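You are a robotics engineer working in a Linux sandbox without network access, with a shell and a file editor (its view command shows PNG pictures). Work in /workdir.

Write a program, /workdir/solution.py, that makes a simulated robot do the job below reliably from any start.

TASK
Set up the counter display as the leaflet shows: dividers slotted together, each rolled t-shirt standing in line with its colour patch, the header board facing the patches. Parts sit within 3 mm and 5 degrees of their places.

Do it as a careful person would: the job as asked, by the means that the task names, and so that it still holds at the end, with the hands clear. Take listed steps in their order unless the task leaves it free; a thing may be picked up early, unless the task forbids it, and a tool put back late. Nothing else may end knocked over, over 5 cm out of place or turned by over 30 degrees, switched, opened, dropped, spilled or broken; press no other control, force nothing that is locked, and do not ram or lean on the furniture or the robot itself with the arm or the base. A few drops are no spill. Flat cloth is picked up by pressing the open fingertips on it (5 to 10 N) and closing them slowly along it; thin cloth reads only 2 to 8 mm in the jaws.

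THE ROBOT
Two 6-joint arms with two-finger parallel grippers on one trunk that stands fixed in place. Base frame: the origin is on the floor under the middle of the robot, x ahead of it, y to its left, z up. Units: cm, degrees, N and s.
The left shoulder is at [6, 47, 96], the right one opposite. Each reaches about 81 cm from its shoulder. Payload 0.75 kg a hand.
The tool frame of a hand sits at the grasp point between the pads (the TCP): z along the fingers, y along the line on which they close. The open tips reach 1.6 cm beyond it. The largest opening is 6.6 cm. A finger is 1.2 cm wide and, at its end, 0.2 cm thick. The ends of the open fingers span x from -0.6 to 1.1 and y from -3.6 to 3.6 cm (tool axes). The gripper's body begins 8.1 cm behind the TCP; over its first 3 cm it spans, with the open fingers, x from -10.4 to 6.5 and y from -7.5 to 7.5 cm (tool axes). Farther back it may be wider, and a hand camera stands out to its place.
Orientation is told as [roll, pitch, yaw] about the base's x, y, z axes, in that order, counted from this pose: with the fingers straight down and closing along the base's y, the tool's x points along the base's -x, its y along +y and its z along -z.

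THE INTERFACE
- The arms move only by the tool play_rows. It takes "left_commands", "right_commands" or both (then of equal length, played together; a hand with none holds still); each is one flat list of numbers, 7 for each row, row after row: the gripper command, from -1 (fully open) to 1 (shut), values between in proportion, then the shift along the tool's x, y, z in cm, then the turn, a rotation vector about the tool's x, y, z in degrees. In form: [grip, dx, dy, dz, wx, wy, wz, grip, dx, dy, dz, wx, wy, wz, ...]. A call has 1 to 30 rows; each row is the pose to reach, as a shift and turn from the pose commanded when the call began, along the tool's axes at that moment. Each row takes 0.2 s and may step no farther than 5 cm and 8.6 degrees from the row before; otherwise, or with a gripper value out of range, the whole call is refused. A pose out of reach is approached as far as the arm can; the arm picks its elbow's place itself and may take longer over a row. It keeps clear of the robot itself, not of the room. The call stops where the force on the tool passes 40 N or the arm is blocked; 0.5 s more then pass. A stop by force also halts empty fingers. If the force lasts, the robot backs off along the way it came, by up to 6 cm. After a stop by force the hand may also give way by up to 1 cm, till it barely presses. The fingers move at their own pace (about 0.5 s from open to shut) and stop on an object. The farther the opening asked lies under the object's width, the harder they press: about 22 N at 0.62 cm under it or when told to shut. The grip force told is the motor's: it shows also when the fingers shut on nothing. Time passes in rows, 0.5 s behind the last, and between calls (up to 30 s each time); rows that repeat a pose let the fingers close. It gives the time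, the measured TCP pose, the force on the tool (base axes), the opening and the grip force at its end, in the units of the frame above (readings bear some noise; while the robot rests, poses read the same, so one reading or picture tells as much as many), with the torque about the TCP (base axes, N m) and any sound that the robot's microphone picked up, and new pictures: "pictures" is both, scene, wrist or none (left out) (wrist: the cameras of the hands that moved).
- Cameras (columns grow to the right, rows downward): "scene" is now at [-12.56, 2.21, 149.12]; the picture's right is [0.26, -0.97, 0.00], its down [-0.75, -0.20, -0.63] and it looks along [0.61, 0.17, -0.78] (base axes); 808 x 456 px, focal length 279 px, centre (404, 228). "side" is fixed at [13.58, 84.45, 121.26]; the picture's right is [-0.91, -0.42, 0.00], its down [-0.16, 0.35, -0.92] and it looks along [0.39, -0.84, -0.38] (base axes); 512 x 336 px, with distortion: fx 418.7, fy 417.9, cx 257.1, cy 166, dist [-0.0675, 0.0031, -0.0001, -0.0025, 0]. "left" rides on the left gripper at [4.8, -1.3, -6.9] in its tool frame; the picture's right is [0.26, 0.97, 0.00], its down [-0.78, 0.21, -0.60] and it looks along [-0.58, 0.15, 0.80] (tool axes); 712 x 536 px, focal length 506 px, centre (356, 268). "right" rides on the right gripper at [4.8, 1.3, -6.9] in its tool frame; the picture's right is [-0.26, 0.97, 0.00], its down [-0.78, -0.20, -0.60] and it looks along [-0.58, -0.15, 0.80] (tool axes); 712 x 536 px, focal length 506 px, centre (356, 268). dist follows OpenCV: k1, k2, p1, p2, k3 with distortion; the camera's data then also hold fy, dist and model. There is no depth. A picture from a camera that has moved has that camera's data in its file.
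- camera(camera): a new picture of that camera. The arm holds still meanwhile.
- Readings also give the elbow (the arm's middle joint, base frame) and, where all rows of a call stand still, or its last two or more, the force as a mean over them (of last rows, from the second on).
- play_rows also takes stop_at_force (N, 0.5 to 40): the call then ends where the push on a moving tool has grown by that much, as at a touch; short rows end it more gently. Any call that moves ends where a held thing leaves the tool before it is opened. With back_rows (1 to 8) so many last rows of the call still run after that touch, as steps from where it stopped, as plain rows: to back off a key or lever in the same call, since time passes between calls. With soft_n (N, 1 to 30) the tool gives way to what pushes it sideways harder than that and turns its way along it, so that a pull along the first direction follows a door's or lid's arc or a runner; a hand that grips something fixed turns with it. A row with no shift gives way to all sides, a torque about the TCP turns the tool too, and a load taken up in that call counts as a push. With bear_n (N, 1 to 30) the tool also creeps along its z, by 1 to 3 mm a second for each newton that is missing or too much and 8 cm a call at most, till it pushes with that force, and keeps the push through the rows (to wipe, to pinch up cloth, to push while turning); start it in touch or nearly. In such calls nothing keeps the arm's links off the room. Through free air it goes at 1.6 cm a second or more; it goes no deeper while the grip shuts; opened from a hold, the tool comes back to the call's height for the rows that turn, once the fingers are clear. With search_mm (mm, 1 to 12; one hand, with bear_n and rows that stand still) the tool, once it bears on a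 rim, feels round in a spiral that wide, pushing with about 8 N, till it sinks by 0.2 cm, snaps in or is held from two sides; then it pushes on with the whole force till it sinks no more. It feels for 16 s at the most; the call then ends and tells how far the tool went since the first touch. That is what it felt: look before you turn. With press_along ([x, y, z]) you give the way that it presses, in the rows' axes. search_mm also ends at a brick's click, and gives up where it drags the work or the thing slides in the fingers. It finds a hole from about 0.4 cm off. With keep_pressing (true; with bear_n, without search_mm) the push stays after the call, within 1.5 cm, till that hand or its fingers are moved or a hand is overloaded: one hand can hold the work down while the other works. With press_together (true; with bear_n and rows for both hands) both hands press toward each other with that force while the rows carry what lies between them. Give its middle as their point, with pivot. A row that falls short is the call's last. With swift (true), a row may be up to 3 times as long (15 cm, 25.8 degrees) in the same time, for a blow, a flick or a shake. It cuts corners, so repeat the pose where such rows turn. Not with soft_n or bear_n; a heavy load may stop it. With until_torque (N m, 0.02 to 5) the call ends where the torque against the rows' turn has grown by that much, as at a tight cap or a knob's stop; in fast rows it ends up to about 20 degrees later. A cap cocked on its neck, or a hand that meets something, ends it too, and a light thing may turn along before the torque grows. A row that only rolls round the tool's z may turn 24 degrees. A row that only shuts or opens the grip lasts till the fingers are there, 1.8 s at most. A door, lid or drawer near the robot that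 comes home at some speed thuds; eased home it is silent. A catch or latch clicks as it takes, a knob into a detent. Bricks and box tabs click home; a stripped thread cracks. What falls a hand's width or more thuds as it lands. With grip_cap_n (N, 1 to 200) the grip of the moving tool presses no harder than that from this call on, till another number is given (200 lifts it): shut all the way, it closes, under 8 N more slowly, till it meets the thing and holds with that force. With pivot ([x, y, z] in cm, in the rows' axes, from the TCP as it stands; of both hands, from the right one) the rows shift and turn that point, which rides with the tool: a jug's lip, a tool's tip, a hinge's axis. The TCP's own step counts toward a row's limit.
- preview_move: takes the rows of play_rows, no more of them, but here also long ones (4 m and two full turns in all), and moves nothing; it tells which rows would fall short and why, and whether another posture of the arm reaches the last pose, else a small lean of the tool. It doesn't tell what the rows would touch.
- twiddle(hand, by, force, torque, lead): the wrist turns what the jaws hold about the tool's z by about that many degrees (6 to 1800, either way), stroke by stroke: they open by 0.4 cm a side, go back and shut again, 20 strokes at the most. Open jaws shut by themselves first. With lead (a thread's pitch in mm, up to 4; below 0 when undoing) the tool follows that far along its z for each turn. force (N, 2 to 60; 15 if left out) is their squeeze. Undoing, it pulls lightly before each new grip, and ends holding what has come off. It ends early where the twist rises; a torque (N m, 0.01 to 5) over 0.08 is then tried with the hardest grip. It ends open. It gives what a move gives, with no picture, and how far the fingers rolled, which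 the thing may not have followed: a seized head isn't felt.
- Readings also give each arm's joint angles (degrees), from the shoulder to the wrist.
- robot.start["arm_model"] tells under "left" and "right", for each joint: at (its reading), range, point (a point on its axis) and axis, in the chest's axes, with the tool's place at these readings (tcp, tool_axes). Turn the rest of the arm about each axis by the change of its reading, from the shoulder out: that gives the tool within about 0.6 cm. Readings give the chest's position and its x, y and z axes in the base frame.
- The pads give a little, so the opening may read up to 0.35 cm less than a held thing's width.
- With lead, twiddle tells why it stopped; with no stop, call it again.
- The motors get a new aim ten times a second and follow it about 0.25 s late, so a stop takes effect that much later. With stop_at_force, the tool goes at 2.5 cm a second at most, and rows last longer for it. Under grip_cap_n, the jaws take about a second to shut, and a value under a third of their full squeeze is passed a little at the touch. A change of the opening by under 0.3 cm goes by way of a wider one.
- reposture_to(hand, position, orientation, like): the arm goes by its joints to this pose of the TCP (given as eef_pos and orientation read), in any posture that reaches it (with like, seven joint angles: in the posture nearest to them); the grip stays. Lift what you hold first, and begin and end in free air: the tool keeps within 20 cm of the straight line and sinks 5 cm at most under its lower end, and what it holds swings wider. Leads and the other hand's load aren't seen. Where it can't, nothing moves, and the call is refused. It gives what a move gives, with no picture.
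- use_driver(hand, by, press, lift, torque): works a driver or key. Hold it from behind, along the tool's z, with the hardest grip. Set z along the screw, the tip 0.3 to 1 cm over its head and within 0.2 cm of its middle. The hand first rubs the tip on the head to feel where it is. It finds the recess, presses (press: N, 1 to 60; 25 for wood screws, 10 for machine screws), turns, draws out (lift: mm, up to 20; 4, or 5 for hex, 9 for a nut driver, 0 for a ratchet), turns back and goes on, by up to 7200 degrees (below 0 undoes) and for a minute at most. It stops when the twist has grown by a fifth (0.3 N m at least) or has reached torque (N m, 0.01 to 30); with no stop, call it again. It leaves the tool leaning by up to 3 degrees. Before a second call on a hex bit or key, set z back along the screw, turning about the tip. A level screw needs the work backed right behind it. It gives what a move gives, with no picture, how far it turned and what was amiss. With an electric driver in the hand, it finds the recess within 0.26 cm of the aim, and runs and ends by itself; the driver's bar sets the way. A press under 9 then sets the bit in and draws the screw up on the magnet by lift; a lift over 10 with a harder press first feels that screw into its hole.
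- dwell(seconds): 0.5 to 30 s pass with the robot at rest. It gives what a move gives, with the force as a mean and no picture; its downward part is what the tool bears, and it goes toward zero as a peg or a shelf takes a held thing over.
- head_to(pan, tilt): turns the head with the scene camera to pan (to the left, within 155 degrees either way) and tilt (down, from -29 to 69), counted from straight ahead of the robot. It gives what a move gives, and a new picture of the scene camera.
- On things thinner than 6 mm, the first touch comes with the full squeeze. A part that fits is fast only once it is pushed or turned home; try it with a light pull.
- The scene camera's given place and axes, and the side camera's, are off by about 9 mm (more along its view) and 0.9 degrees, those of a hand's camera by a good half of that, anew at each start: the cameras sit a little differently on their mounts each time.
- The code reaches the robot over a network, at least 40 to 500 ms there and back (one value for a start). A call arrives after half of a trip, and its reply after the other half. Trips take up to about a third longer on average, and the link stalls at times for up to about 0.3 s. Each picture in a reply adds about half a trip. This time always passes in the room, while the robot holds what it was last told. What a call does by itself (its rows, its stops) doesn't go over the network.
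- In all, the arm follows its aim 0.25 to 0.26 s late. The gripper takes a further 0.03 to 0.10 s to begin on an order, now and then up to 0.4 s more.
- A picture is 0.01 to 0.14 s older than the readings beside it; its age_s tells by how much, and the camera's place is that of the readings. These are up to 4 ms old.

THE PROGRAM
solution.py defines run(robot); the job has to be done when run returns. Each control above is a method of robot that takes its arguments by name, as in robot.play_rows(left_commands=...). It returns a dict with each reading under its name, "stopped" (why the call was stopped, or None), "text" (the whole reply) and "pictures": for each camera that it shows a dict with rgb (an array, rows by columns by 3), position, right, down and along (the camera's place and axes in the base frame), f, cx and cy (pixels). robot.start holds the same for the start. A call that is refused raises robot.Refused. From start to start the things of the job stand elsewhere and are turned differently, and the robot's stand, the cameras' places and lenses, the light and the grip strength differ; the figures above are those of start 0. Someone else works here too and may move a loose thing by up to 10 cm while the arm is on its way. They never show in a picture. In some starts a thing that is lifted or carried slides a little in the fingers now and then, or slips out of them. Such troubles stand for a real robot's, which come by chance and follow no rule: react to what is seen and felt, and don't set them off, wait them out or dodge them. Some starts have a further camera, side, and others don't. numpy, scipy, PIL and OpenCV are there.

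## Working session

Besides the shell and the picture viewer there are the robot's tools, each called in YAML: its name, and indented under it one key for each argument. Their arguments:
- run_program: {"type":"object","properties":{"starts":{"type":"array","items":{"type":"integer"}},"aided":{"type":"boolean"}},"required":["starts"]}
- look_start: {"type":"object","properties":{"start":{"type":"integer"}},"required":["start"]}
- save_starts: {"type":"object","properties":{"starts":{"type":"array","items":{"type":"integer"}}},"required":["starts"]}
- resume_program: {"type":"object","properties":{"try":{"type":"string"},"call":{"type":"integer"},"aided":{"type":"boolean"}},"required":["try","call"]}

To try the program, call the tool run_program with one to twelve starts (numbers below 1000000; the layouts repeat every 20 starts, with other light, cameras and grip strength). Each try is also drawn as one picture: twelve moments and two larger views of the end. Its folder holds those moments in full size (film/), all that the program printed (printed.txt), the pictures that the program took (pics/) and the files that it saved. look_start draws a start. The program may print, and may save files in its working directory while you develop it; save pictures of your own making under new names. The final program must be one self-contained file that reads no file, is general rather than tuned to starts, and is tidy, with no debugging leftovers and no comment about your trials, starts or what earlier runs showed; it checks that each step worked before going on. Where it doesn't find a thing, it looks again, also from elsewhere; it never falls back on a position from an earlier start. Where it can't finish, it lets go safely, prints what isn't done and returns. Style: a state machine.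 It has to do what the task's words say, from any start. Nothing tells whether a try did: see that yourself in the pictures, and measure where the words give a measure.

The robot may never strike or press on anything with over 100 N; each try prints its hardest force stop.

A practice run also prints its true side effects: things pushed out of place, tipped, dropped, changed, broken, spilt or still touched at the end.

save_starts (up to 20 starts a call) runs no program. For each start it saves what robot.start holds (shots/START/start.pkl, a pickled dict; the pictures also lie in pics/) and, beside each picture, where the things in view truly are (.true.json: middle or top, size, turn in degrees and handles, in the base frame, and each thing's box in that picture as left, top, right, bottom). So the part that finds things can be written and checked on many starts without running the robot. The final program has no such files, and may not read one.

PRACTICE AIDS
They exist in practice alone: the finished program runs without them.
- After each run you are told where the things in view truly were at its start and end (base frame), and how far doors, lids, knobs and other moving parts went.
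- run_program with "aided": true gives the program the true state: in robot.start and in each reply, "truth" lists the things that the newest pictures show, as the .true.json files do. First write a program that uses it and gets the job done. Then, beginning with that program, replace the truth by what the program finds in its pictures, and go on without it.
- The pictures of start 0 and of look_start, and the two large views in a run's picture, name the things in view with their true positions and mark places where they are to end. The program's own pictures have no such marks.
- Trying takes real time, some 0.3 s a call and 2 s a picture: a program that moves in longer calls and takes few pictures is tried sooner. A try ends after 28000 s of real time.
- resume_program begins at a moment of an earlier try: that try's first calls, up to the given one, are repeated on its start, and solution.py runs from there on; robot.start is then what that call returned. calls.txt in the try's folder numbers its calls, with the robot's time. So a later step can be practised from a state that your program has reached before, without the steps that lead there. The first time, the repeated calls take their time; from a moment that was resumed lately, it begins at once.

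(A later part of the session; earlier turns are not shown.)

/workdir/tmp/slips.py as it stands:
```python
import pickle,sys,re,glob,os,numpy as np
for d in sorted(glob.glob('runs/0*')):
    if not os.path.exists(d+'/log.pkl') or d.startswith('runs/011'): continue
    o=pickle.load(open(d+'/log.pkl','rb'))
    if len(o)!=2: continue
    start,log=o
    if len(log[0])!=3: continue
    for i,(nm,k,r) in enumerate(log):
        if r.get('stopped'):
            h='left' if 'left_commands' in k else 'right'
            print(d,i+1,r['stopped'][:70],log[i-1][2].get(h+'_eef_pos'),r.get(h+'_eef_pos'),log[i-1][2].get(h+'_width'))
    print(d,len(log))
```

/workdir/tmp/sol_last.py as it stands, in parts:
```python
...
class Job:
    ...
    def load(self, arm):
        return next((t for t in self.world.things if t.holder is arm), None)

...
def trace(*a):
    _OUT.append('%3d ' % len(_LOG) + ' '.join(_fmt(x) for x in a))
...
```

```bash
cd /workdir; python tmp/slips.py | grep stopped | cut -c1-200; ls runs/014_start55/film runs/014_start55/pics | head -40
```

```text
runs/010_start37 390 stopped in row 8 (right hand): the held thing left the tool; the comma [51.07, -13.94, 85.6] [50.97, -13.67, 94.95] 4.27
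runs/010_start44 418 stopped in row 5 (left hand): the held thing left the tool; the comman [64.79, 37.81, 93.93] [64.15, 37.74, 97.8] 0.22
runs/013_start45 445 stopped in row 11 (right hand): the held thing left the tool; the comm [41.54, -29.37, 86.22] [41.97, -28.47, 95.54] 4.2
runs/013_start48 452 stopped in row 17 (right hand): the held thing left the tool; the comm [41.38, -21.71, 85.7] [45.25, -7.1, 94.29] 4.22
runs/013_start49 493 stopped in row 10 (right hand): the held thing left the tool; the comm [51.21, -21.07, 85.89] [51.2, -20.43, 94.97] 4.28
runs/014_start54 401 stopped in row 9 (right hand): the held thing left the tool; the comma [51.66, -36.92, 86.18] [51.5, -36.74, 95.39] 4.26
runs/014_start55 32 stopped in row 16 (left hand): the held thing left the tool; the comma [43.93, 35.36, 82.3] [49.4, 19.7, 87.65] 0.19
runs/014_start57 134 stopped in row 13 (left hand): the held thing left the tool; the comma [54.83, 37.32, 82.77] [55.14, 34.25, 93.52] 0.22
runs/014_start57 352 stopped in row 9 (right hand): the held thing left the tool; the comma [51.6, -29.37, 86.08] [51.6, -29.13, 95.51] 4.25
runs/014_start57 404 stopped in row 9 (right hand): the held thing left the tool; the comma [51.49, -37.22, 83.61] [51.55, -37.33, 86.29] 4.22
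runs/014_start61 201 stopped in row 9 (right hand): the held thing left the tool; the comma [61.52, -20.56, 85.37] [61.13, -20.38, 94.85] 4.21
runs/014_start63 31 stopped in row 10 (left hand): the held thing left the tool; the comma [43.63, 35.17, 81.97] [44.46, 33.5, 87.58] 0.22
runs/014_start63 68 stopped in row 16 (left hand): the held thing left the tool; the comma [43.69, 35.26, 82.02] [49.95, 17.46, 86.93] 0.19
runs/014_start55/film:
00_0s.png
01_20s.png
02_71s.png
03_97s.png
04_131s.png
05_237s.png
06_306s.png
07_443s.png
08_557s.png
09_726s.png
10_1065s.png
11_1145s.png

runs/014_start55/pics:
000_left.json
000_left.png
000_right.json
000_right.png
000_scene.json
000_scene.png
000_side.json
000_side.png
001_scene.json
001_scene.png
009_left.json
009_left.png
010_left.json
010_left.png
013_left.json
013_left.png
016_left.json
016_left.png
019_left.json
019_left.png
021_left.json
021_left.png
023_left.json
023_left.png
025_left.json
```

View /workdir/runs/014_start64/ov/034.jpg

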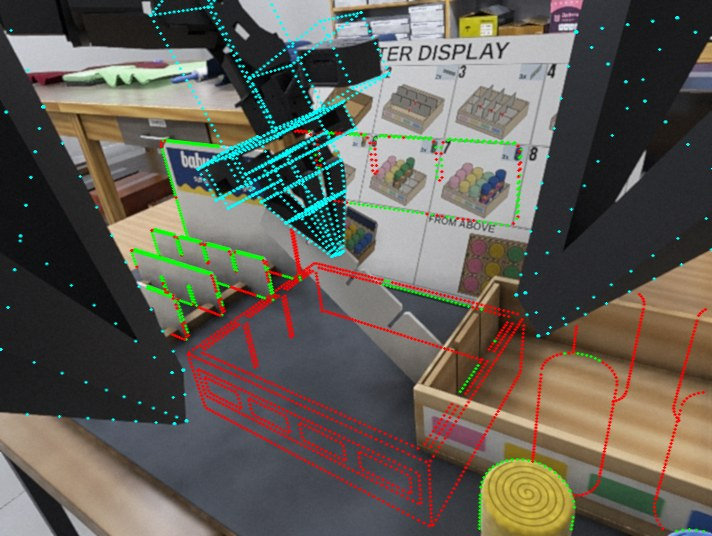

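```bash
cd /workdir; cat > tmp/p1.py <<'E'
import pickle,sys,numpy as np
np.set_printoptions(precision=2,suppress=True,linewidth=200)
for d,c in (('014_start55',32),('014_start63',68),('014_start64',33),('014_start62',None),('013_start46',None)):
    start,log=pickle.load(open('runs/'+d+'/log.pkl','rb'))
    if c is None:
        c=[int(l.split()[0]) for l in open('runs/'+d+'/trace.txt') if 'carry -> align' in l][0]
    print(d,c)
    for i in range(c-3,c):
        n,k,r=log[i]
        print(i+1,r['left_eef_pos'],r['left_orientation'],r['left_width'],r['left_contact_force'],r['left_torque'],r['left_grip_force'],len(k['left_commands'])//7,r.get('sound'))
    print(log[c-1][2]['text'][:600])
E
python tmp/p1.py
```

```text
014_start55 32
30 [43.97, 35.53, 79.42] [2.2, -25.8, -91.2] 0.23 [0.1, -0.2, 0.4] [-0.07, 0.01, 0.0] 25.6 3 None
31 [43.93, 35.36, 82.3] [2.2, -26.1, -91.2] 0.19 [0.0, -0.4, -0.4] [0.01, 0.0, 0.03] 25.9 9 None
32 [49.4, 19.7, 87.65] [0.7, -26.3, -90.8] 0.0 [3.8, -0.2, -0.8] [-0.01, 0.05, -0.03] 20.4 28 None
time_s: 187.6
left_eef_pos: [49.4, 19.7, 87.65]
left_orientation: [0.7, -26.3, -90.8]
left_contact_force: [3.8, -0.2, -0.8]
left_torque: [-0.01, 0.05, -0.03]
left_width: 0.0
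left_grip_force: 20.4
left_joint angles: [23.1, 30.1, 0.0, 86.5, 29.3, 55.8, -82.6]
left_elbow: [24.62, 39.11, 119.01]
right_eef_pos: [30.4, -12.83, 102.27]
right_orientation: [2.2, -25.3, 47.9]
right_contact_force: [-0.8, -1.1, -0.4]
right_torque: [0.01, 0.0, -0.01]
right_width: 6.59
right_grip_force: 0.0
right_joint angles: [54.9, -3.7, 0.0, 105.2, -1.0, 53.1, 6.8]
right_elbow: [8.31, -43.71, 126.3]
left joints allow a t
014_start63 68
66 [43.71, 35.23, 79.26] [-2.0, -24.9, -86.0] 0.22 [-1.7, 0.3, 0.5] [0.0, 0.1, 0.05] 22.0 3 None
67 [43.69, 35.26, 82.02] [-1.9, -24.8, -85.6] 0.19 [1.3, -0.5, -1.7] [-0.06, 0.02, 0.0] 21.9 9 None
68 [49.95, 17.46, 86.93] [-2.7, -24.1, -85.5] 0.0 [4.0, -1.1, 0.0] [-0.03, 0.01, 0.03] 17.5 28 None
time_s: 388.6
left_eef_pos: [49.95, 17.46, 86.93]
left_orientation: [-2.7, -24.1, -85.5]
left_contact_force: [4.0, -1.1, 0.0]
left_torque: [-0.03, 0.01, 0.03]
left_width: 0.0
left_grip_force: 17.5
left_joint angles: [25.7, 34.2, 0.0, 80.2, 26.2, 58.3, -72.9]
left_elbow: [25.58, 37.49, 117.51]
right_eef_pos: [30.8, -13.7, 102.29]
right_orientation: [1.1, -21.5, 45.1]
right_contact_force: [0.5, -0.2, -0.3]
right_torque: [0.0, -0.01, 0.0]
right_width: 6.59
right_grip_force: 0.0
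right_joint angles: [54.4, -2.4, 0.0, 102.6, -2.7, 58.4, 10.0]
right_elbow: [8.69, -43.2, 126.21]
left joints allow a tu
014_start64 33
31 [43.99, 35.69, 79.65] [-2.0, -26.3, -86.1] 0.22 [-0.5, -0.2, 0.3] [0.06, 0.06, 0.01] 33.8 3 None
32 [43.91, 35.69, 82.3] [-2.1, -26.3, -86.0] 0.19 [0.2, -0.5, -0.8] [0.04, 0.06, -0.03] 32.8 9 None
33 [55.27, 8.56, 88.22] [-1.8, -25.4, -85.9] 0.22 [-5.3, 7.4, 5.1] [0.11, 0.25, -0.21] 33.1 28 None
time_s: 196.7
left_eef_pos: [55.27, 8.56, 88.22]
left_orientation: [-1.8, -25.4, -85.9]
left_contact_force: [-5.3, 7.4, 5.1]
left_torque: [0.11, 0.25, -0.21]
left_width: 0.22
left_grip_force: 33.1
left_joint angles: [31.2, 53.9, 0.0, 41.1, 22.6, 72.6, -59.6]
left_elbow: [29.69, 32.59, 108.92]
right_eef_pos: [30.28, -13.5, 102.5]
right_orientation: [-1.9, -25.2, 49.8]
right_contact_force: [0.1, 0.7, -0.3]
right_torque: [0.0, -0.01, -0.02]
right_width: 6.6
right_grip_force: 0.0
right_joint angles: [56.3, -4.5, 0.0, 105.7, -5.7, 54.2, 9.2]
right_elbow: [7.99, -44.03, 126.39]
left joints allow a t
014_start62 32
30 [43.45, 35.42, 79.41] [-1.4, -24.4, -90.7] 0.2 [0.0, -0.1, -0.3] [-0.05, -0.12, 0.03] 23.7 3 None
31 [43.49, 35.54, 82.02] [-1.3, -24.5, -90.8] 0.2 [1.2, -0.4, -0.1] [0.04, 0.06, -0.07] 24.0 9 None
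32 [53.93, 6.74, 86.8] [-0.5, -23.4, -90.3] 0.2 [3.2, -2.0, -0.2] [0.05, 0.0, 0.04] 23.2 28 None
time_s: 192.4
left_eef_pos: [53.93, 6.74, 86.8]
left_orientation: [-0.5, -23.4, -90.3]
left_contact_force: [3.2, -2.0, -0.2]
left_torque: [0.05, 0.0, 0.04]
left_width: 0.2
left_grip_force: 23.2
left_joint angles: [33.9, 55.7, 0.0, 39.8, 20.5, 72.7, -60.7]
left_elbow: [29.39, 31.31, 108.0]
right_eef_pos: [31.17, -13.33, 101.85]
right_orientation: [-0.4, -25.3, 50.3]
right_contact_force: [0.6, 0.5, -0.6]
right_torque: [0.02, 0.01, 0.02]
right_width: 6.6
right_grip_force: 0.0
right_joint angles: [54.2, -3.3, 0.0, 105.5, -2.6, 52.6, 5.0]
right_elbow: [8.51, -43.6, 126.29]
left joints allow a turn 
013_start46 31
29 [44.14, 35.53, 79.63] [1.6, -25.8, -82.0] 0.22 [-0.6, 0.8, 0.8] [-0.09, 0.06, -0.02] 26.9 3 None
30 [44.1, 35.46, 82.39] [1.7, -26.2, -82.2] 0.22 [0.8, 0.2, -0.8] [-0.01, -0.03, 0.01] 27.8 9 None
31 [54.18, 5.66, 87.8] [-1.1, -29.4, -83.1] 0.22 [-2.1, 0.5, -0.5] [0.02, 0.04, 0.01] 27.3 28 None
time_s: 201.0
left_eef_pos: [54.18, 5.66, 87.8]
left_orientation: [-1.1, -29.4, -83.1]
left_contact_force: [-2.1, 0.5, -0.5]
left_torque: [0.02, 0.04, 0.01]
left_width: 0.22
left_grip_force: 27.3
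left_joint angles: [33.7, 51.9, 0.0, 46.9, 25.3, 64.3, -57.6]
left_elbow: [28.7, 31.91, 109.8]
right_eef_pos: [30.89, -11.56, 101.94]
right_orientation: [-5.0, -25.7, 55.1]
right_contact_force: [0.6, -0.5, -0.4]
right_torque: [0.0, -0.03, -0.02]
right_width: 6.6
right_grip_force: 0.1
right_joint angles: [57.7, -1.1, 0.0, 103.1, -7.8, 52.9, 7.1]
right_elbow: [8.89, -42.39, 126.1]
left joints allow a tu
```

```bash
cd /workdir; for f in runs/01[034]*/trace.txt; do echo -n "${f:5:11} "; grep -m1 "== plan" $f | sed 's/.*cost/cost/' | cut -c1-110; done; cat dev/sub.py; cat dev/kin.py
```

```text
010_start36 cost 3.62 tilt 30 grip [-0.00 -2.29 5.10] yaw [-90.16 -90.14] str [38.42 57.52] q 26 113 42 50; 58 48 29 62;
010_start37 cost 3.47 tilt 30 grip [-0.00 1.79 5.10] yaw [-89.96 -89.94] str [38.27 57.51] q 26 113 46 49; 58 48 33 61;
010_start38 cost 3.27 tilt 30 grip [-0.00 1.29 5.10] yaw [-90.21 -90.18] str [37.47 57.31] q 25 115 42 45; 58 49 27 57;
010_start39 cost 3.59 tilt 30 grip [-0.00 2.29 5.10] yaw [-90.30 -90.28] str [38.40 57.44] q 26 112 43 50; 58 48 31 62;
010_start41 cost 3.37 tilt 30 grip [-0.00 1.79 5.10] yaw [-90.32 -90.27] str [37.74 57.19] q 26 114 43 47; 58 50 30 59;
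010_start42 cost 3.54 tilt 30 grip [-0.00 -1.79 5.10] yaw [-90.28 -90.20] str [38.29 57.66] q 26 113 41 49; 59 47 28 61;
010_start43 cost 3.37 tilt 30 grip [-0.00 1.79 5.10] yaw [-89.35 -89.38] str [37.78 57.25] q 25 114 42 47; 58 50 29 59;
010_start44 cost 3.51 tilt 30 grip [-0.00 1.79 5.10] yaw [-89.96 -89.96] str [38.31 57.64] q 26 113 44 49; 59 48 30 61;
013_start45 cost 3.72 tilt 25 grip [-0.00 2.69 4.12] yaw [-90.14 -90.09] str [38.28 57.99] q 26 113 36 46; 60 45 23 64;
013_start46 cost 3.11 tilt 25 grip [-0.00 1.69 4.12] yaw [-89.49 -89.49] str [36.70 57.03] q 24 117 42 39; 57 51 27 55;
013_start47 cost 3.77 tilt 25 grip [-0.00 2.69 4.12] yaw [-90.11 -90.14] str [38.30 57.97] q 26 113 38 47; 60 45 25 65;
013_start48 cost 3.61 tilt 25 grip [-0.00 2.69 4.12] yaw [-89.58 -89.56] str [37.84 57.79] q 26 114 33 44; 59 46 19 62;
013_start49 cost 3.77 tilt 25 grip [-0.00 2.69 4.12] yaw [-90.17 -90.14] str [38.47 58.08] q 26 113 39 46; 60 45 26 64;
013_start50 cost 3.87 tilt 25 grip [-0.00 3.19 4.12] yaw [-89.92 -89.90] str [38.53 57.89] q 27 112 38 47; 60 46 25 65;
013_start51 cost 3.44 tilt 25 grip [-0.00 2.19 4.12] yaw [-89.95 -89.93] str [37.80 57.77] q 26 114 38 44; 59 47 24 62;
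013_start52 cost 3.62 tilt 25 grip [-0.00 2.69 4.12] yaw [-90.27 -90.27] str [38.03 57.72] q 26 113 38 46; 59 46 24 63;
014_start53 cost 3.61 tilt 25 grip [-0.00 -2.69 4.12] yaw [-90.17 -90.14] str [37.87 57.78] q 26 114 34 44; 59 46 21 62;
014_start54 cost 3.80 tilt 25 grip [-0.00 2.69 4.12] yaw [-89.75 -89.73] str [38.59 58.08] q 26 113 39 47; 60 45 26 65;
014_start55 cost 3.29 tilt 25 grip [-0.00 2.19 4.12] yaw [-90.03 -89.99] str [37.40 57.40] q 26 115 39 43; 58 48 25 60;
014_start56 cost 3.87 tilt 25 grip [-0.00 3.19 4.12] yaw [-90.06 -90.03] str [38.45 57.88] q 27 112 36 47; 60 46 23 65;
014_start57 cost 3.66 tilt 25 grip [-0.00 2.69 4.12] yaw [-89.95 -89.90] str [38.30 57.87] q 26 113 40 46; 59 46 27 64;
014_start58 cost 3.39 tilt 25 grip [-0.00 2.19 4.12] yaw [-89.98 -89.98] str [37.51 57.66] q 25 115 36 42; 59 47 21 60;
014_start59 cost 3.82 tilt 25 grip [-0.00 2.69 4.12] yaw [-90.43 -90.42] str [38.49 58.06] q 27 112 38 47; 60 44 25 65;
014_start60 cost 3.54 tilt 25 grip [-0.00 2.69 4.12] yaw [-90.17 -90.12] str [37.86 57.60] q 26 114 38 45; 59 47 25 62;
014_start61 cost 3.51 tilt 25 grip [-0.00 -2.19 4.12] yaw [-90.46 -90.45] str [37.80 57.80] q 26 114 38 44; 60 46 24 62;
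014_start62 cost 3.74 tilt 25 grip [-0.00 2.69 4.12] yaw [-90.16 -90.15] str [38.29 58.00] q 26 113 35 46; 60 45 22 64;
014_start63 cost 3.52 tilt 25 grip [-0.00 2.19 4.12] yaw [-89.55 -89.58] str [37.84 57.86] q 26 114 36 44; 60 46 23 62;
014_start64 cost 3.74 tilt 25 grip [-0.00 2.69 4.12] yaw [-90.20 -90.19] str [38.33 57.99] q 26 113 38 46; 60 45 25 64;
A,B,C,D,E,F,G=['/workdir/src/'+n for n in 'a_geometry.py b_arm.py c_vision.py d_motion.py e_plan.py f_scout.py g_job.py'.split()]
Z='/workdir/src/z_debug.py'
def sub(f,a,b,n=1):
    s=open(f).read(); assert s.count(a)>=1,(f,a); open(f,'w').write(s.replace(a,b) if n==0 else s.replace(a,b,n))
def between(f,a,b,new):
    s=open(f).read(); i=s.index(a); j=s.index(b,i+1) if b else len(s); open(f,'w').write(s[:i]+new+s[j:])
"""Runs the job on a flawless kinematic robot, without pictures, from the survey of a recorded run."""
import sys,glob,time; sys.path.insert(0,'/workdir/dev')
from replay import *
from scipy.spatial.transform import Rotation
def sim(d,tweak=None,quiet=False):
    g=load(); G=type('G',(),g)
    start=pickle.load(open(d+'/log.pkl','rb'))[0]
    f=sorted(glob.glob(d+'/st/*.pkl'))[0]
    src=open(d+'/solution.py').read(); og=load(src=d+'/solution.py'); old,_=og['_load'](f,None)
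    class R:
        class Refused(Exception): pass
        def __init__(s):
            s.start=start; s.a={n:g['Arm'](n,start) for n in ('left','right')}; s.cmd={n:a.chain(a.q)[0] for n,a in s.a.items()}; s.t=0; s.qs=[]; s.w={'left':6.6,'right':6.6}
        def rep(s):
            r={'stopped':None,'text':'','time_s':s.t,'pictures':{n:start['pictures'][n] for n in s.a}}
            for n,a in s.a.items():
                T=a.chain(a.q)[0]; r[n+'_eef_pos']=T[:3,3]; r[n+'_orientation']=Rotation.from_matrix(T[:3,:3]@g['FINGERS_DOWN']).as_euler('xyz',degrees=True)
                r[n+'_joint angles']=np.insert(np.degrees(a.q),2,0); r[n+'_width']=s.w[n]
            return r
        def play_rows(s,pictures=None,**k):
            (n,rows),=k.items(); n=n.split('_')[0]; a=s.a[n]; rows=np.reshape(rows,(-1,7)); assert len(rows)<=30
            dd=np.diff(np.vstack([np.zeros(7),rows]),axis=0); assert np.linalg.norm(dd[:,1:4],axis=1).max()<5 and np.linalg.norm(dd[:,4:],axis=1).max()<8.6
            for r in rows:
                T=s.cmd[n]@g['step'](np.r_[r[1:4],np.radians(r[4:])]); q=a.solve(T,a.q); s.qs.append(np.r_[np.degrees(q),np.degrees(np.abs(q-a.q).max()),np.linalg.norm(g['gap'](T,a.chain(q)[0])),len(g['_LOG'])]); a.q=q
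            s.cmd[n]=T; s.t+=0.2*len(rows)+0.8; s.w[n]=max((1-r[0])*3.3,g['thickness'](job.part.kind)-0.1 if job.part else 0); return s.rep()
    r=R(); job=g['Job'](g['_Rec'](r))
    g['Driver'].lead=lambda s,q,h:s.arm.chain(q)[0]
    g['World'].absorb=lambda s,v,first=(),**k:{t:(1,200) for t in s.things}
    g['World'].support=lambda s,v,t:(1,200)
    for a,o in zip(job.arms,old.arms): a.base.T,a.offsets.angles,a.mount.T=o.base.T,o.offsets.angles,o.mount.T; job.drivers[a].command=r.cmd[a.name]; job.drivers[a].anchored=True
    job.tray.T=old.tray.T; job.planner.ground=getattr(old,'ground',None) if hasattr(old,'ground') else old.planner.ground
    for o in old.world.things[1:]:
        t=g['Thing'](o.kind,o.T); t.column=o.column; job.world.add(t,g['standing'](t.kind))
    if tweak: tweak(g,job)
    t0=time.process_time(); job.run(job.choose); q=np.array(r.qs)
    if not quiet: print('\n'.join(l[:200] for l in g['_OUT'] if '== plan' in l or 'SETB' in l or 'STAND' in l))
    print(d,'left',len(job.empty(job.places,1)),'moves',sum('== plan' in l for l in g['_OUT']),'t %.0f cpu %.0f'%(r.t,time.process_time()-t0),'\n min',q.min(0)[:6].round(),'at',q[q.argmin(0)[:6],-1],'\n max',q.max(0)[:8].round(1),'at',q[q.argmax(0)[:8],-1],flush=True)
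    return g,job
if __name__=='__main__':
    for d in sys.argv[1:]: sim('runs/'+d,quiet=len(sys.argv)>2)
```

```bash
cd /workdir; cat > tmp/p2.py <<'E'
import re,glob,collections,numpy as np
D=collections.defaultdict(list)
for f in sorted(glob.glob('runs/01[0-4]*/trace.txt')):
    for l in open(f):
        m=re.match(r'\s*(\d+) found (.*?) \[(.*?)\] (\S+) \[(.*?)\] (\S+) (\d+)',l)
        if m:
            c=int(m[1]); 
            if c<30: D[m[2]].append(float(m[6]))
            elif float(m[6])>0.55: print(f[5:16],l.strip()[:140])
for k,v in D.items(): print(k,len(v),np.sort(v)[:14],np.median(v))
E
python tmp/p2.py
```

```text
013_start45 63 found long divider [43.71 32.82 75.40] -0.19 [-0.01 0.01 1.00] 0.89 2037 None
013_start45 308 found t-shirt [61.28 -13.84 75.38] 0.00 [-0.00 0.01 1.00] 0.91 1034 0
013_start45 474 found t-shirt [41.23 -29.29 75.37] -0.00 [0.00 0.00 1.00] 0.98 617 2
013_start46 153 found short divider [37.76 33.48 75.29] 0.67 [-0.01 -0.01 1.00] 0.84 1319 None
013_start46 355 found t-shirt [51.50 -28.64 75.28] -0.00 [-0.00 -0.00 1.00] 0.94 827 1
013_start46 526 found header board [63.75 33.67 75.17] 0.44 [0.00 -0.00 1.00] 0.83 1962 None
013_start47 115 found short divider [48.99 32.87 75.22] 0.04 [-0.00 -0.00 1.00] 0.85 1913 None
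013_start47 115 found short divider [38.56 33.05 75.21] -0.04 [-0.00 0.00 1.00] 0.82 1385 None
013_start47 398 found t-shirt [46.71 -33.15 77.50] -74.53 [-0.42 0.91 -0.01] 0.96 699 2
013_start47 550 found header board [64.36 32.83 75.94] -0.07 [0.16 -0.00 0.99] 0.86 1987 None
013_start47 586 found header board [64.43 32.77 76.07] -0.34 [0.39 -0.00 0.92] 0.88 1810 None
013_start48 204 found t-shirt [58.04 -24.65 75.06] -0.00 [0.01 0.00 1.00] 0.88 715 0
013_start48 481 found t-shirt [43.46 -16.06 75.02] 0.00 [0.00 -0.00 1.00] 0.93 835 3
013_start49 253 found t-shirt [38.53 -0.05 75.07] -0.00 [0.01 0.01 1.00] 0.97 737 0
013_start49 345 found t-shirt [61.17 -36.72 75.09] 0.00 [-0.00 0.01 1.00] 0.93 691 1
013_start49 452 found t-shirt [41.20 -36.95 75.10] -0.00 [0.00 0.00 1.00] 0.98 510 2
013_start49 522 found t-shirt [51.21 -21.52 75.15] -0.00 [-0.00 -0.00 1.00] 0.93 865 3
013_start50 425 found t-shirt [52.60 -19.84 74.91] -0.00 [-0.00 -0.00 1.00] 0.95 1049 3
013_start51 114 found short divider [48.83 33.15 75.25] 0.02 [-0.06 0.00 1.00] 0.87 1727 None
013_start51 343 found t-shirt [61.34 -36.94 75.32] 0.00 [-0.00 0.00 1.00] 0.96 705 1
013_start51 485 found t-shirt [51.53 -17.12 75.37] 0.00 [-0.00 0.01 1.00] 0.94 1181 3
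013_start52 62 found long divider [44.38 32.52 75.87] 2.14 [-0.01 0.10 1.00] 0.89 2301 None
013_start52 177 found short divider [49.24 32.53 74.92] -0.43 [-0.00 0.01 1.00] 0.85 1873 None
014_start54 154 found short divider [39.17 32.97 75.35] 0.07 [-0.00 0.02 1.00] 0.90 1301 None
014_start54 430 found t-shirt [52.15 -36.67 75.38] -26.62 [0.01 -0.00 1.00] 0.96 847 2
014_start55 110 found long divider [43.68 23.68 74.23] 34.45 [0.86 0.31 0.40] 0.63 1995 None
014_start55 135 found long divider [43.64 23.65 74.40] 36.31 [0.87 0.31 0.38] 0.64 1925 None
014_start55 160 found long divider [43.97 23.79 73.66] 31.08 [0.81 0.27 0.53] 0.59 1996 None
014_start55 160 found long divider [79.64 -44.27 74.30] 89.98 [-0.01 -0.01 1.00] 0.67 882 None
014_start57 166 found short divider [55.03 33.42 76.22] 0.43 [-0.00 0.00 1.00] 0.94 1798 None
014_start57 380 found t-shirt [52.21 -28.97 74.95] -0.00 [0.00 0.01 1.00] 0.97 695 1
014_start57 434 found t-shirt [52.03 -36.78 74.96] 180.00 [0.00 -0.00 1.00] 0.95 664 2
014_start61 230 found t-shirt [60.83 -21.80 75.41] 0.00 [0.00 -0.00 1.00] 0.94 918 0
014_start63 61 found long divider [44.12 33.51 74.87] 0.32 [-0.00 0.00 1.00] 0.86 2114 None
014_start63 98 found short divider [49.30 33.56 75.00] 0.54 [-0.08 -0.01 1.00] 0.83 1652 None
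014_start63 98 found short divider [54.95 33.50 75.06] 0.55 [-0.04 -0.01 1.00] 0.69 1762 None
014_start63 253 found long divider [31.36 -37.45 74.94] 0.68 [-0.04 -0.01 1.00] 0.60 560 None
014_start64 47 found t-shirt [51.58 -32.71 75.23] -179.96 [0.00 -0.01 1.00] 0.84 608 1
014_start64 47 found t-shirt [61.84 -32.43 75.18] -0.00 [-0.01 -0.00 1.00] 0.75 567 0
014_start64 47 found t-shirt [52.25 -28.37 75.11] -0.00 [-0.00 -0.00 1.00] 0.78 382 3
014_start64 47 found t-shirt [26.50 11.00 75.14] 0.00 [0.00 0.00 1.00] 0.84 19 3
014_start64 47 found t-shirt [56.43 -28.27 75.22] -0.00 [-0.01 -0.01 1.00] 0.89 265 3
014_start64 47 found t-shirt [61.86 -28.04 75.15] -0.00 [0.01 0.00 1.00] 0.69 246 0
014_start64 47 found t-shirt [66.05 -27.88 75.17] 0.00 [0.01 -0.01 1.00] 0.89 234 0
014_start64 80 found long divider [44.31 32.62 75.11] -0.07 [0.00 -0.01 1.00] 0.86 870 None
long divider 40 [0.8  0.82 0.83 0.84 0.85 0.85 0.85 0.85 0.85 0.86 0.86 0.86 0.86 0.87] 0.88
short divider 60 [0.73 0.83 0.84 0.84 0.84 0.85 0.85 0.85 0.86 0.86 0.86 0.86 0.86 0.86] 0.885
header board 20 [0.81 0.82 0.82 0.82 0.83 0.83 0.83 0.83 0.84 0.84 0.84 0.84 0.86 0.86] 0.84
t-shirt 240 [0.76 0.8  0.82 0.82 0.82 0.83 0.83 0.83 0.83 0.84 0.84 0.84 0.85 0.85] 0.92
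```

```bash
cd /workdir; for s in 53 62 54; do echo == $s; cat runs/014_start$s/printed.txt | cut -c1-200| head; done; grep -n -B14 -A3 "SETBACK" runs/014_start53/trace.txt | cut -c1-220 | head -70
```

```text
== 53
t-shirt at (5.1, 2.6) in the tray: it is 0.24 cm and 0.0 degrees off
t-shirt at (5.1, 2.6) in the tray: no part is found that can be brought there
t-shirt at (-0.2, -2.6) in the tray: the part catches on its way in
calls 515 done 18 cpu 634
== 62
t-shirt at (5.1, -2.6) in the tray: it is 0.32 cm and 0.9 degrees off
t-shirt at (5.1, 2.6) in the tray: it is 0.23 cm and 0.4 degrees off
t-shirt at (5.1, 2.6) in the tray: no part is found that can be brought there
calls 513 done 18 cpu 624
== 54
short divider at (-0.2, -5.3) in the tray: no part is found that can be brought there
t-shirt at (5.1, -2.6) in the tray: stopped in row 9 (right hand): the held thing left the tool; the commanded pose is now the measured one
calls 574 done 18 cpu 850
355-286  look 286 l cam 0.00 tr:0.91/775 t-1*:0.90/82 [-0.05 0.00 0.02 -0.10 -0.25 0.07] 0.8s
356-287  look 287 r cam 0.01 t-1*:0.75/56 [-0.02 0.09 -0.02 -0.65 0.03 0.47] 0.4s
357-288   settle [0.14 0.03 -0.06 0.15 -0.21 0.04] [-0.07 0.19 -0.16 0.01 -0.28 -0.13] [1.00 1.00 1.00 -1.00 -1.00 1.00]
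358-290  look 290 l cam 0.00 tr:0.89/726 t-1*:0.91/58 [0.01 0.00 -0.05 -0.01 0.41 0.00] 0.7s
359-290 down 4.37 True lag 0.02 part [-0.12 0.07 0.00 -0.18 0.48 -0.14] tray [51.24 3.72 75.13] -0.17 w 4.25
360-292  look 292 l cam 0.00 tr:0.91/644 sh:0.59/17 t-1*:0.83/29 [0.03 -0.00 -0.02 0.00 0.11 -0.00] 0.7s
361-292 down -0.10 True lag 0.15 part [0.07 0.22 0.13 0.35 -0.10 -0.05] tray [51.24 3.72 75.13] -0.15 w 4.25
362-292 seat [0.07 0.22 0.00] 0.05
363-293 seat [0.05 -0.01 0.00] 0.13
364-293 seat [0.05 -0.01 0.00] 0.13
365-293 seat [0.05 -0.01 0.00] 0.13
366-297  look 297 l cam 0.00 tr:0.89/774 t-1:0.82/51 [-0.01 0.05 -0.09 -0.44 -0.04 -0.00] 0.7s
367-297  look 296 r cam 0.01 tr:0.89/44 t-1:1.00/37 [0.01 -0.01 -0.02 0.03 -0.09 0.00] 0.6s
368-297 placed t-shirt [True True] [0.05 0.26] [0.04 0.03 0.00 -0.10 -0.24 -0.04]
369:297 SETBACK t-shirt at (5.1, 2.6) in the tray it is 0.24 cm and 0.0 degrees off
370:297 SETBACK t-shirt at (5.1, 2.6) in the tray no part is found that can be brought there
371-297 choose -> search t=1278 w 6.55
372-299  look 299 l cam 0.01 tr:0.90/793 t-2:0.43/14 1.5s
373-300  look 300 l cam 0.01 tr:0.94/410 1.0s
--
444-362  look 361 r cam 0.00 tr:0.88/32 t-2:0.98/43 [-0.02 0.01 0.03 0.11 0.05 0.00] 0.5s
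445-362 placed t-shirt [True True] [0.11 0.37] [-0.07 0.09 -0.01 0.28 -0.24 -0.08]
446-362 == plan right t-2 [41.16 -29.35 75.19] -> [51.04 1.07 75.73] cost 4.29 tilt 28 grip [-0.25 0.00 8.21] yaw [80.00 49.80] str [34.93 56.57] q 16 121 45 39; 52 53 4 46;
447-363  look 363 r cam 0.01 tr:0.85/551 t-2:0.98/49 t-0:0.59/29 [-0.01 -0.02 -0.00 0.02 0.03 -0.00] 0.7s
448-364   settle [-0.29 -0.10 -0.16 -0.27 0.24 0.05] [0.06 -0.11 0.51 -0.19 -0.18 0.07] [1.00 1.00 -0.49 1.00 -1.00 -1.00]
449-365   settle [-0.28 -0.10 -0.12 -0.30 0.28 0.17] [0.05 -0.12 0.39 -0.37 -0.01 0.17] [1.00 -1.00 1.00 -1.00 -1.00 1.00]
450-366   settle [-0.08 -0.04 -0.02 0.09 0.10 -0.26] [-0.05 -0.10 0.24 0.23 -0.10 -0.01] [1.00 -1.00 1.00 -1.00 -0.23 1.00]
451-369 carry -> align t=1632 w 4.22
452-370  look 370 l cam 0.00 tr:0.88/737 sh:0.56/16 t-2*:0.96/84 [-0.05 0.01 0.08 -0.06 -0.08 0.03] 0.8s
453-371  look 371 r cam 0.01 tr:0.79/14 t-2*:0.67/58 [-0.02 0.03 0.05 -0.53 -0.10 0.28] 0.4s
454-372   settle [0.10 0.03 0.55 0.34 -0.09 -0.14] [-0.09 -0.20 -0.58 0.14 0.48 0.06] [1.00 1.00 1.00 -1.00 -1.00 -0.78]
455-373   settle [0.09 0.00 0.20 0.16 -0.01 0.02] [-0.10 0.03 -0.40 0.17 0.26 -0.15] [-1.00 -1.00 -1.00 1.00 1.00 1.00]
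456-375  look 375 l cam 0.00 tr:0.89/730 t-2*:0.90/60 [0.09 -0.00 -0.01 -0.00 0.49 -0.01] 0.8s
457-375 down 4.37 True lag 0.75 part [0.06 0.16 0.75 -0.09 0.03 -0.07] tray [51.25 3.72 75.13] -0.18 w 4.22
458:376 SETBACK t-shirt at (-0.2, -2.6) in the tray the part catches on its way in
459-377 carry -> align t=1657 w 4.22
460-378  look 378 l cam 0.00 tr:0.88/731 t-2*:0.96/84 [-0.05 -0.00 -0.02 0.00 -0.28 0.00] 0.9s
461-379  look 379 r cam 0.00 tr:0.80/20 t-2*:0.81/59 [-0.06 0.04 0.06 -0.34 -0.26 0.18] 0.4s
```

```bash
cd /workdir; grep -B22 -A3 -m1 "SETBACK" runs/014_start54/trace.txt | cut -c1-250 | head -70; grep -E "== plan|SETB|placed|inspected" runs/014_start62/trace.txt | cut -c1-170 | tail -32
```

```text
106   settle [0.12 -0.09 0.12 -0.02 -0.38 0.01] [0.09 -0.13 -0.01 0.04 -0.26 0.02] [1.00 1.00 1.00 1.00 -1.00 -1.00]
110 carry -> align t=547 w 0.22
111  look 111 r cam 0.00 tr:0.97/686 sh*:0.89/102 [-0.01 0.00 -0.02 -0.04 0.09 -0.22] 0.6s
112  look 112 l cam 0.00 tr:0.90/87 sh*:0.71/38 [-0.02 -0.02 0.03 0.23 -0.03 -0.08] 0.5s
113   settle [0.14 0.08 0.10 0.08 0.06 0.07] [-0.15 0.13 -0.45 0.04 0.40 -0.18] [1.00 1.00 1.00 -1.00 -1.00 1.00]
114   settle [0.14 -0.13 0.24 -0.53 -0.36 0.00] [-0.04 -0.18 -0.06 0.05 -0.39 0.03] [-1.00 1.00 -1.00 1.00 1.00 -1.00]
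115   settle [-0.08 0.01 -0.16 0.25 0.14 -0.07] [0.07 0.16 -0.01 -0.05 0.14 -0.01] [-1.00 -1.00 -1.00 1.00 -1.00 0.81]
117  look 117 r cam 0.00 tr:0.97/655 sh*:0.85/86 [0.01 0.00 -0.04 -0.06 -0.12 0.04] 0.5s
117 down 4.67 True lag 0.02 part [-0.01 0.16 -0.02 0.32 -0.08 0.04] tray [52.20 4.15 75.39] 0.47 w 0.22
119  look 119 r cam 0.00 tr:0.96/615 sh*:0.79/56 [0.01 0.01 0.04 0.04 0.24 -0.12] 0.4s
119 down 3.17 True lag -0.27 part [-0.04 0.26 -0.34 0.14 0.52 0.17] tray [52.20 4.15 75.39] 0.46 w 0.22
121  look 121 r cam 0.00 tr:0.98/562 sh*:0.54/35 [0.00 -0.00 -0.00 0.00 0.00 0.00] 0.7s
121 down 1.50 False lag -0.07 part [-0.00 0.13 -0.09 0.10 -0.05 -0.06] tray [52.20 4.15 75.39] 0.46 w 0.22
123  look 123 r cam 0.00 tr:0.96/578 sh*:0.84/19 [0.03 0.00 -0.03 -0.03 0.39 0.03] 0.6s
123 down -0.05 True lag 0.11 part [0.04 -0.03 0.06 -0.25 0.20 -0.07] tray [52.20 4.15 75.39] 0.47 w 0.22
123 seat [0.04 -0.03 0.00] 0.06
123 seat [0.04 -0.03 0.00] 0.06
123 seat [0.04 -0.03 0.00] 0.06
123 seat [0.04 -0.03 0.00] 0.06
127  look 127 r cam 0.00 tr:0.97/741 sh:0.88/100 [-0.05 0.02 -0.03 0.44 -0.04 0.11] 0.6s
127  look 126 l cam 0.01 tr:0.97/192 sh:0.99/89 [0.01 -0.00 -0.02 -0.22 -0.12 -0.11] 0.4s
127 placed short divider [True True] [0.04 0.08] [-0.01 -0.02 -0.04 -0.03 0.04 -0.06]
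127 SETBACK short divider at (-0.2, -5.3) in the tray no part is found that can be brought there
127 choose -> search t=594 w 2.62
130  look 130 l cam 0.00 tr:0.93/830 0.8s
131  look 131 l cam 0.00 tr:0.90/479 0.9s
217 placed t-shirt [True True] [0.04 0.07] [-0.02 0.03 0.01 0.07 0.02 -0.08]
217 == plan left t-0 [38.48 0.03 75.34] -> [51.50 11.72 75.93] cost 1.19 tilt 8 grip [0.14 0.00 8.23] yaw [-60.08 -30.17] str [55.03 55.63] q 47 61 -0 66; 47 58 -2 68;
237 placed t-shirt [True True] [0.09 0.14] [0.10 0.02 -0.00 -0.04 -0.13 -0.15]
237 == plan right t-0 [61.63 -13.77 75.33] -> [46.22 11.75 75.93] cost 7.32 tilt 40 grip [-0.48 0.00 8.14] yaw [70.00 49.78] str [55.20 58.10] q 52 60 41 47; 59 44 -7 37;
257 placed t-shirt [True True] [0.17 0.18] [0.14 0.10 -0.01 0.17 0.07 -0.05]
257 == plan left t-1 [41.60 -13.69 75.39] -> [56.79 6.41 75.93] cost 6.56 tilt 36 grip [-0.40 0.00 8.17] yaw [-60.00 -80.16] str [58.38 56.78] q 60 42 -0 43; 54 52 33 55;
277 placed t-shirt [True True] [0.18 0.66] [0.14 0.06 -0.03 -0.66 0.03 -0.04]
277 == plan right t-1 [61.58 -37.20 75.31] -> [51.50 6.43 75.93] cost 6.33 tilt 40 grip [-0.48 0.00 8.14] yaw [60.00 39.76] str [48.95 57.23] q 40 83 50 48; 56 49 -13 36;
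296 placed t-shirt [True True] [0.08 0.24] [-0.07 -0.01 0.01 -0.19 -0.16 0.04]
296 == plan right t-1 [51.60 -29.37 75.33] -> [46.19 6.44 75.93] cost 4.58 tilt 32 grip [-0.33 0.00 8.19] yaw [70.00 39.86] str [42.72 56.55] q 28 101 44 42; 53 53 -11 44
313 placed t-shirt [True True] [0.13 0.07] [-0.04 0.13 -0.00 -0.01 0.07 -0.11]
313 == plan right t-2 [51.58 -37.17 75.31] -> [56.77 1.11 75.93] cost 6.44 tilt 36 grip [-0.40 0.00 8.17] yaw [60.00 39.83] str [39.64 57.99] q 25 109 54 39; 58 45 -3 42;
335 placed t-shirt [True True] [0.32 0.88] [-0.14 -0.22 0.00 0.40 -0.79 -0.19]
335 SETBACK t-shirt at (5.1, -2.6) in the tray it is 0.32 cm and 0.9 degrees off
335 == plan right t-2 [56.64 0.88 75.93] -> [56.78 1.09 75.93] cost 6.72 tilt 40 grip [-0.48 0.00 8.14] yaw [59.63 39.83] str [56.77 56.77] q 55 52 22 36; 55 52 -5 33;
352 placed t-shirt [True True] [0.16 0.81] [-0.05 -0.06 -0.07 0.39 -0.71 -0.15]
352 == plan right t-2 [41.57 -29.32 75.34] -> [51.48 1.12 75.93] cost 4.51 tilt 28 grip [-0.25 0.00 8.21] yaw [80.00 39.83] str [35.30 56.97] q 17 120 43 40; 53 51 -4 48;
371 placed t-shirt [True True] [0.07 0.08] [0.04 0.06 0.01 -0.02 0.07 0.04]
371 SETBACK t-shirt at (5.1, 2.6) in the tray it is 0.23 cm and 0.4 degrees off
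371 SETBACK t-shirt at (5.1, 2.6) in the tray no part is found that can be brought there
397 == plan right t-2 [41.55 -37.11 75.32] -> [46.15 1.14 75.93] cost 3.22 tilt 24 grip [-0.17 0.00 8.23] yaw [-40.00 49.74] str [33.47 54.78] q 13 124 -36 39; 47 62 0 47
420 placed t-shirt [True True] [0.10 0.09] [-0.08 0.07 0.00 -0.01 0.09 0.18]
420 == plan right t-3 [51.60 -13.73 75.36] -> [56.77 -4.18 75.93] cost 4.23 tilt 28 grip [-0.25 0.00 8.21] yaw [70.00 49.84] str [49.07 57.24] q 37 83 28 41; 54 49 8 49;
439 placed t-shirt [True True] [0.13 0.41] [-0.08 0.08 -0.00 0.20 -0.35 -0.02]
439 == plan right t-3 [51.60 -21.53 75.33] -> [51.45 -4.19 75.93] cost 2.66 tilt 20 grip [-0.09 0.00 8.24] yaw [50.00 39.86] str [46.32 55.97] q 31 91 13 40; 49 56 -1 55;
455 placed t-shirt [True True] [0.02 0.20] [0.03 0.01 0.02 0.09 -0.18 0.16]
455 == plan right t-3 [41.59 -21.51 75.36] -> [46.14 -4.15 75.93] cost 2.94 tilt 20 grip [-0.09 0.00 8.24] yaw [80.00 39.83] str [39.68 52.31] q 21 109 25 40; 41 72 -3 47
471 placed t-shirt [True True] [0.05 0.07] [-0.03 -0.04 0.02 -0.07 0.02 -0.02]
481 inspected [[0.15 0.67] [0.13 0.12] [0.19 0.34] [0.23 0.24] [0.09 0.25] [0.11 0.23] [0.18 0.06] [0.08 0.24] [0.10 0.28] [0.14 0.18] [0.03 0.25] [0.03 0.17]]
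481 == plan left he [64.78 32.78 75.36] -> [59.33 3.76 75.93] cost 9.66 tilt 60 grip [-0.00 4.80 14.71] yaw [-90.27 -90.20] str [59.78 57.78] q 65 30 58 95; 57 47 62 66;
503 placed header board [True True] [0.26 0.61] [0.06 0.04 -0.21 -0.12 0.59 -0.09]
513 inspected [[0.09 0.28]]
```

```bash
cd /workdir; grep -E "found (sh|lo|he)|check (sh|lo|he)|== plan|SETB|inspected" runs/014_start54/trace.txt | cut -c1-170 | head -32
```

```text
 26 found long divider [44.38 33.07 75.43] 0.28 [-0.00 -0.01 1.00] 0.90 893 None
 26 found long divider [60.04 33.16 75.37] 0.16 [-0.01 0.00 1.00] 0.90 858 None
 26 found short divider [54.85 33.14 75.33] 0.07 [-0.01 -0.00 1.00] 0.90 679 None
 26 found short divider [49.63 33.13 75.38] 0.34 [-0.01 -0.01 1.00] 0.88 679 None
 26 found header board [65.22 33.27 75.38] 0.18 [-0.00 -0.01 1.00] 0.89 705 None
 26 found short divider [44.38 30.04 75.41] 0.19 [-0.00 0.00 1.00] 0.73 605 None
 26 == plan left lo [44.36 33.07 75.41] -> [54.73 4.10 75.99] cost 3.80 tilt 25 grip [-0.00 2.69 4.12] yaw [-89.75 -89.73] str [38.59 58.08] q 26 113 39 47; 60 45 26 65;
 48 == plan left lo [60.02 33.15 75.32] -> [49.42 4.10 75.99] cost 17.42 tilt 45 grip [-0.00 -7.07 4.99] yaw [-89.81 -89.72] str [54.63 48.45] q 55 63 49 78; 43 85 63 49;
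 82 check long divider [54.71 4.17 75.95] 0.93 814
 82 check long divider [49.34 4.03 75.95] 0.91 819
 82 check short divider [54.79 33.13 75.35] 0.83 415
 82 check short divider [49.58 33.11 75.35] 0.86 343
 82 check header board [65.19 33.21 75.39] 0.84 611
 82 check short divider [44.36 30.05 75.39] 0.06 286
 82 inspected [[0.05 0.11] [0.10 0.23]]
 82 == plan left sh [49.58 33.11 75.35] -> [51.98 9.44 75.99] cost 2.18 tilt 10 grip [0.00 -0.60 4.14] yaw [-89.72 0.48] str [45.09 57.20] q 33 95 16 51; 56 50 -4 69;
103 == plan left sh [54.79 33.13 75.35] -> [52.01 4.15 75.99] cost 3.74 tilt 15 grip [0.00 -4.49 4.14] yaw [-89.76 0.44] str [49.11 56.14] q 40 83 21 59; 53 56 -10 64;
127 SETBACK short divider at (-0.2, -5.3) in the tray no part is found that can be brought there
154 check short divider [52.00 4.11 75.95] 0.91 1236
154 check short divider [51.93 9.42 75.95] 0.93 1295
154 check header board [65.19 33.20 75.39] 0.86 2039
154 found short divider [39.17 32.97 75.35] 0.07 [-0.00 0.02 1.00] 0.90 1301 None
154 == plan left sh [39.17 32.97 75.35] -> [52.03 -1.17 75.99] cost 5.85 tilt 25 grip [-0.00 -4.19 4.12] yaw [-89.93 0.41] str [33.41 58.48] q 21 125 44 44; 62 42 -20 66;
191 check short divider [51.98 4.12 75.95] 0.95 601
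191 check short divider [51.92 9.43 75.95] 0.93 603
191 check header board [65.19 33.20 75.39] 0.84 609
191 check short divider [52.02 -1.29 75.95] 0.94 600
191 inspected [[0.07 0.64] [0.06 0.60] [0.13 0.23]]
191 == plan right t-0 [62.40 -13.39 75.36] -> [65.50 -7.00 75.39] cost 5.51 tilt 40 grip [-0.48 0.00 7.34] yaw [-20.00 30.00] str [58.29 58.50] q 61 43 -39 64; 62 41 -4 4
206 == plan right t-0 [62.44 -21.21 75.36] -> [58.50 -12.00 75.39] cost 1.53 tilt 20 grip [-0.09 0.00 7.44] yaw [50.00 30.00] str [56.25 56.51] q 52 55 12 60; 52 53 -1 58
220 == plan right t-0 [62.48 -29.02 75.36] -> [58.50 -19.00 75.39] cost 0.79 tilt 12 grip [0.06 0.00 7.44] yaw [50.00 40.00] str [56.28 55.91] q 51 55 8 68; 50 56 4 65;
234 == plan right t-0 [65.55 -6.99 75.35] -> [46.64 12.04 75.99] cost 9.32 tilt 40 grip [-0.48 0.00 8.14] yaw [10.00 60.49] str [59.67 58.54] q 67 31 -24 52; 61 41 7 42;
```

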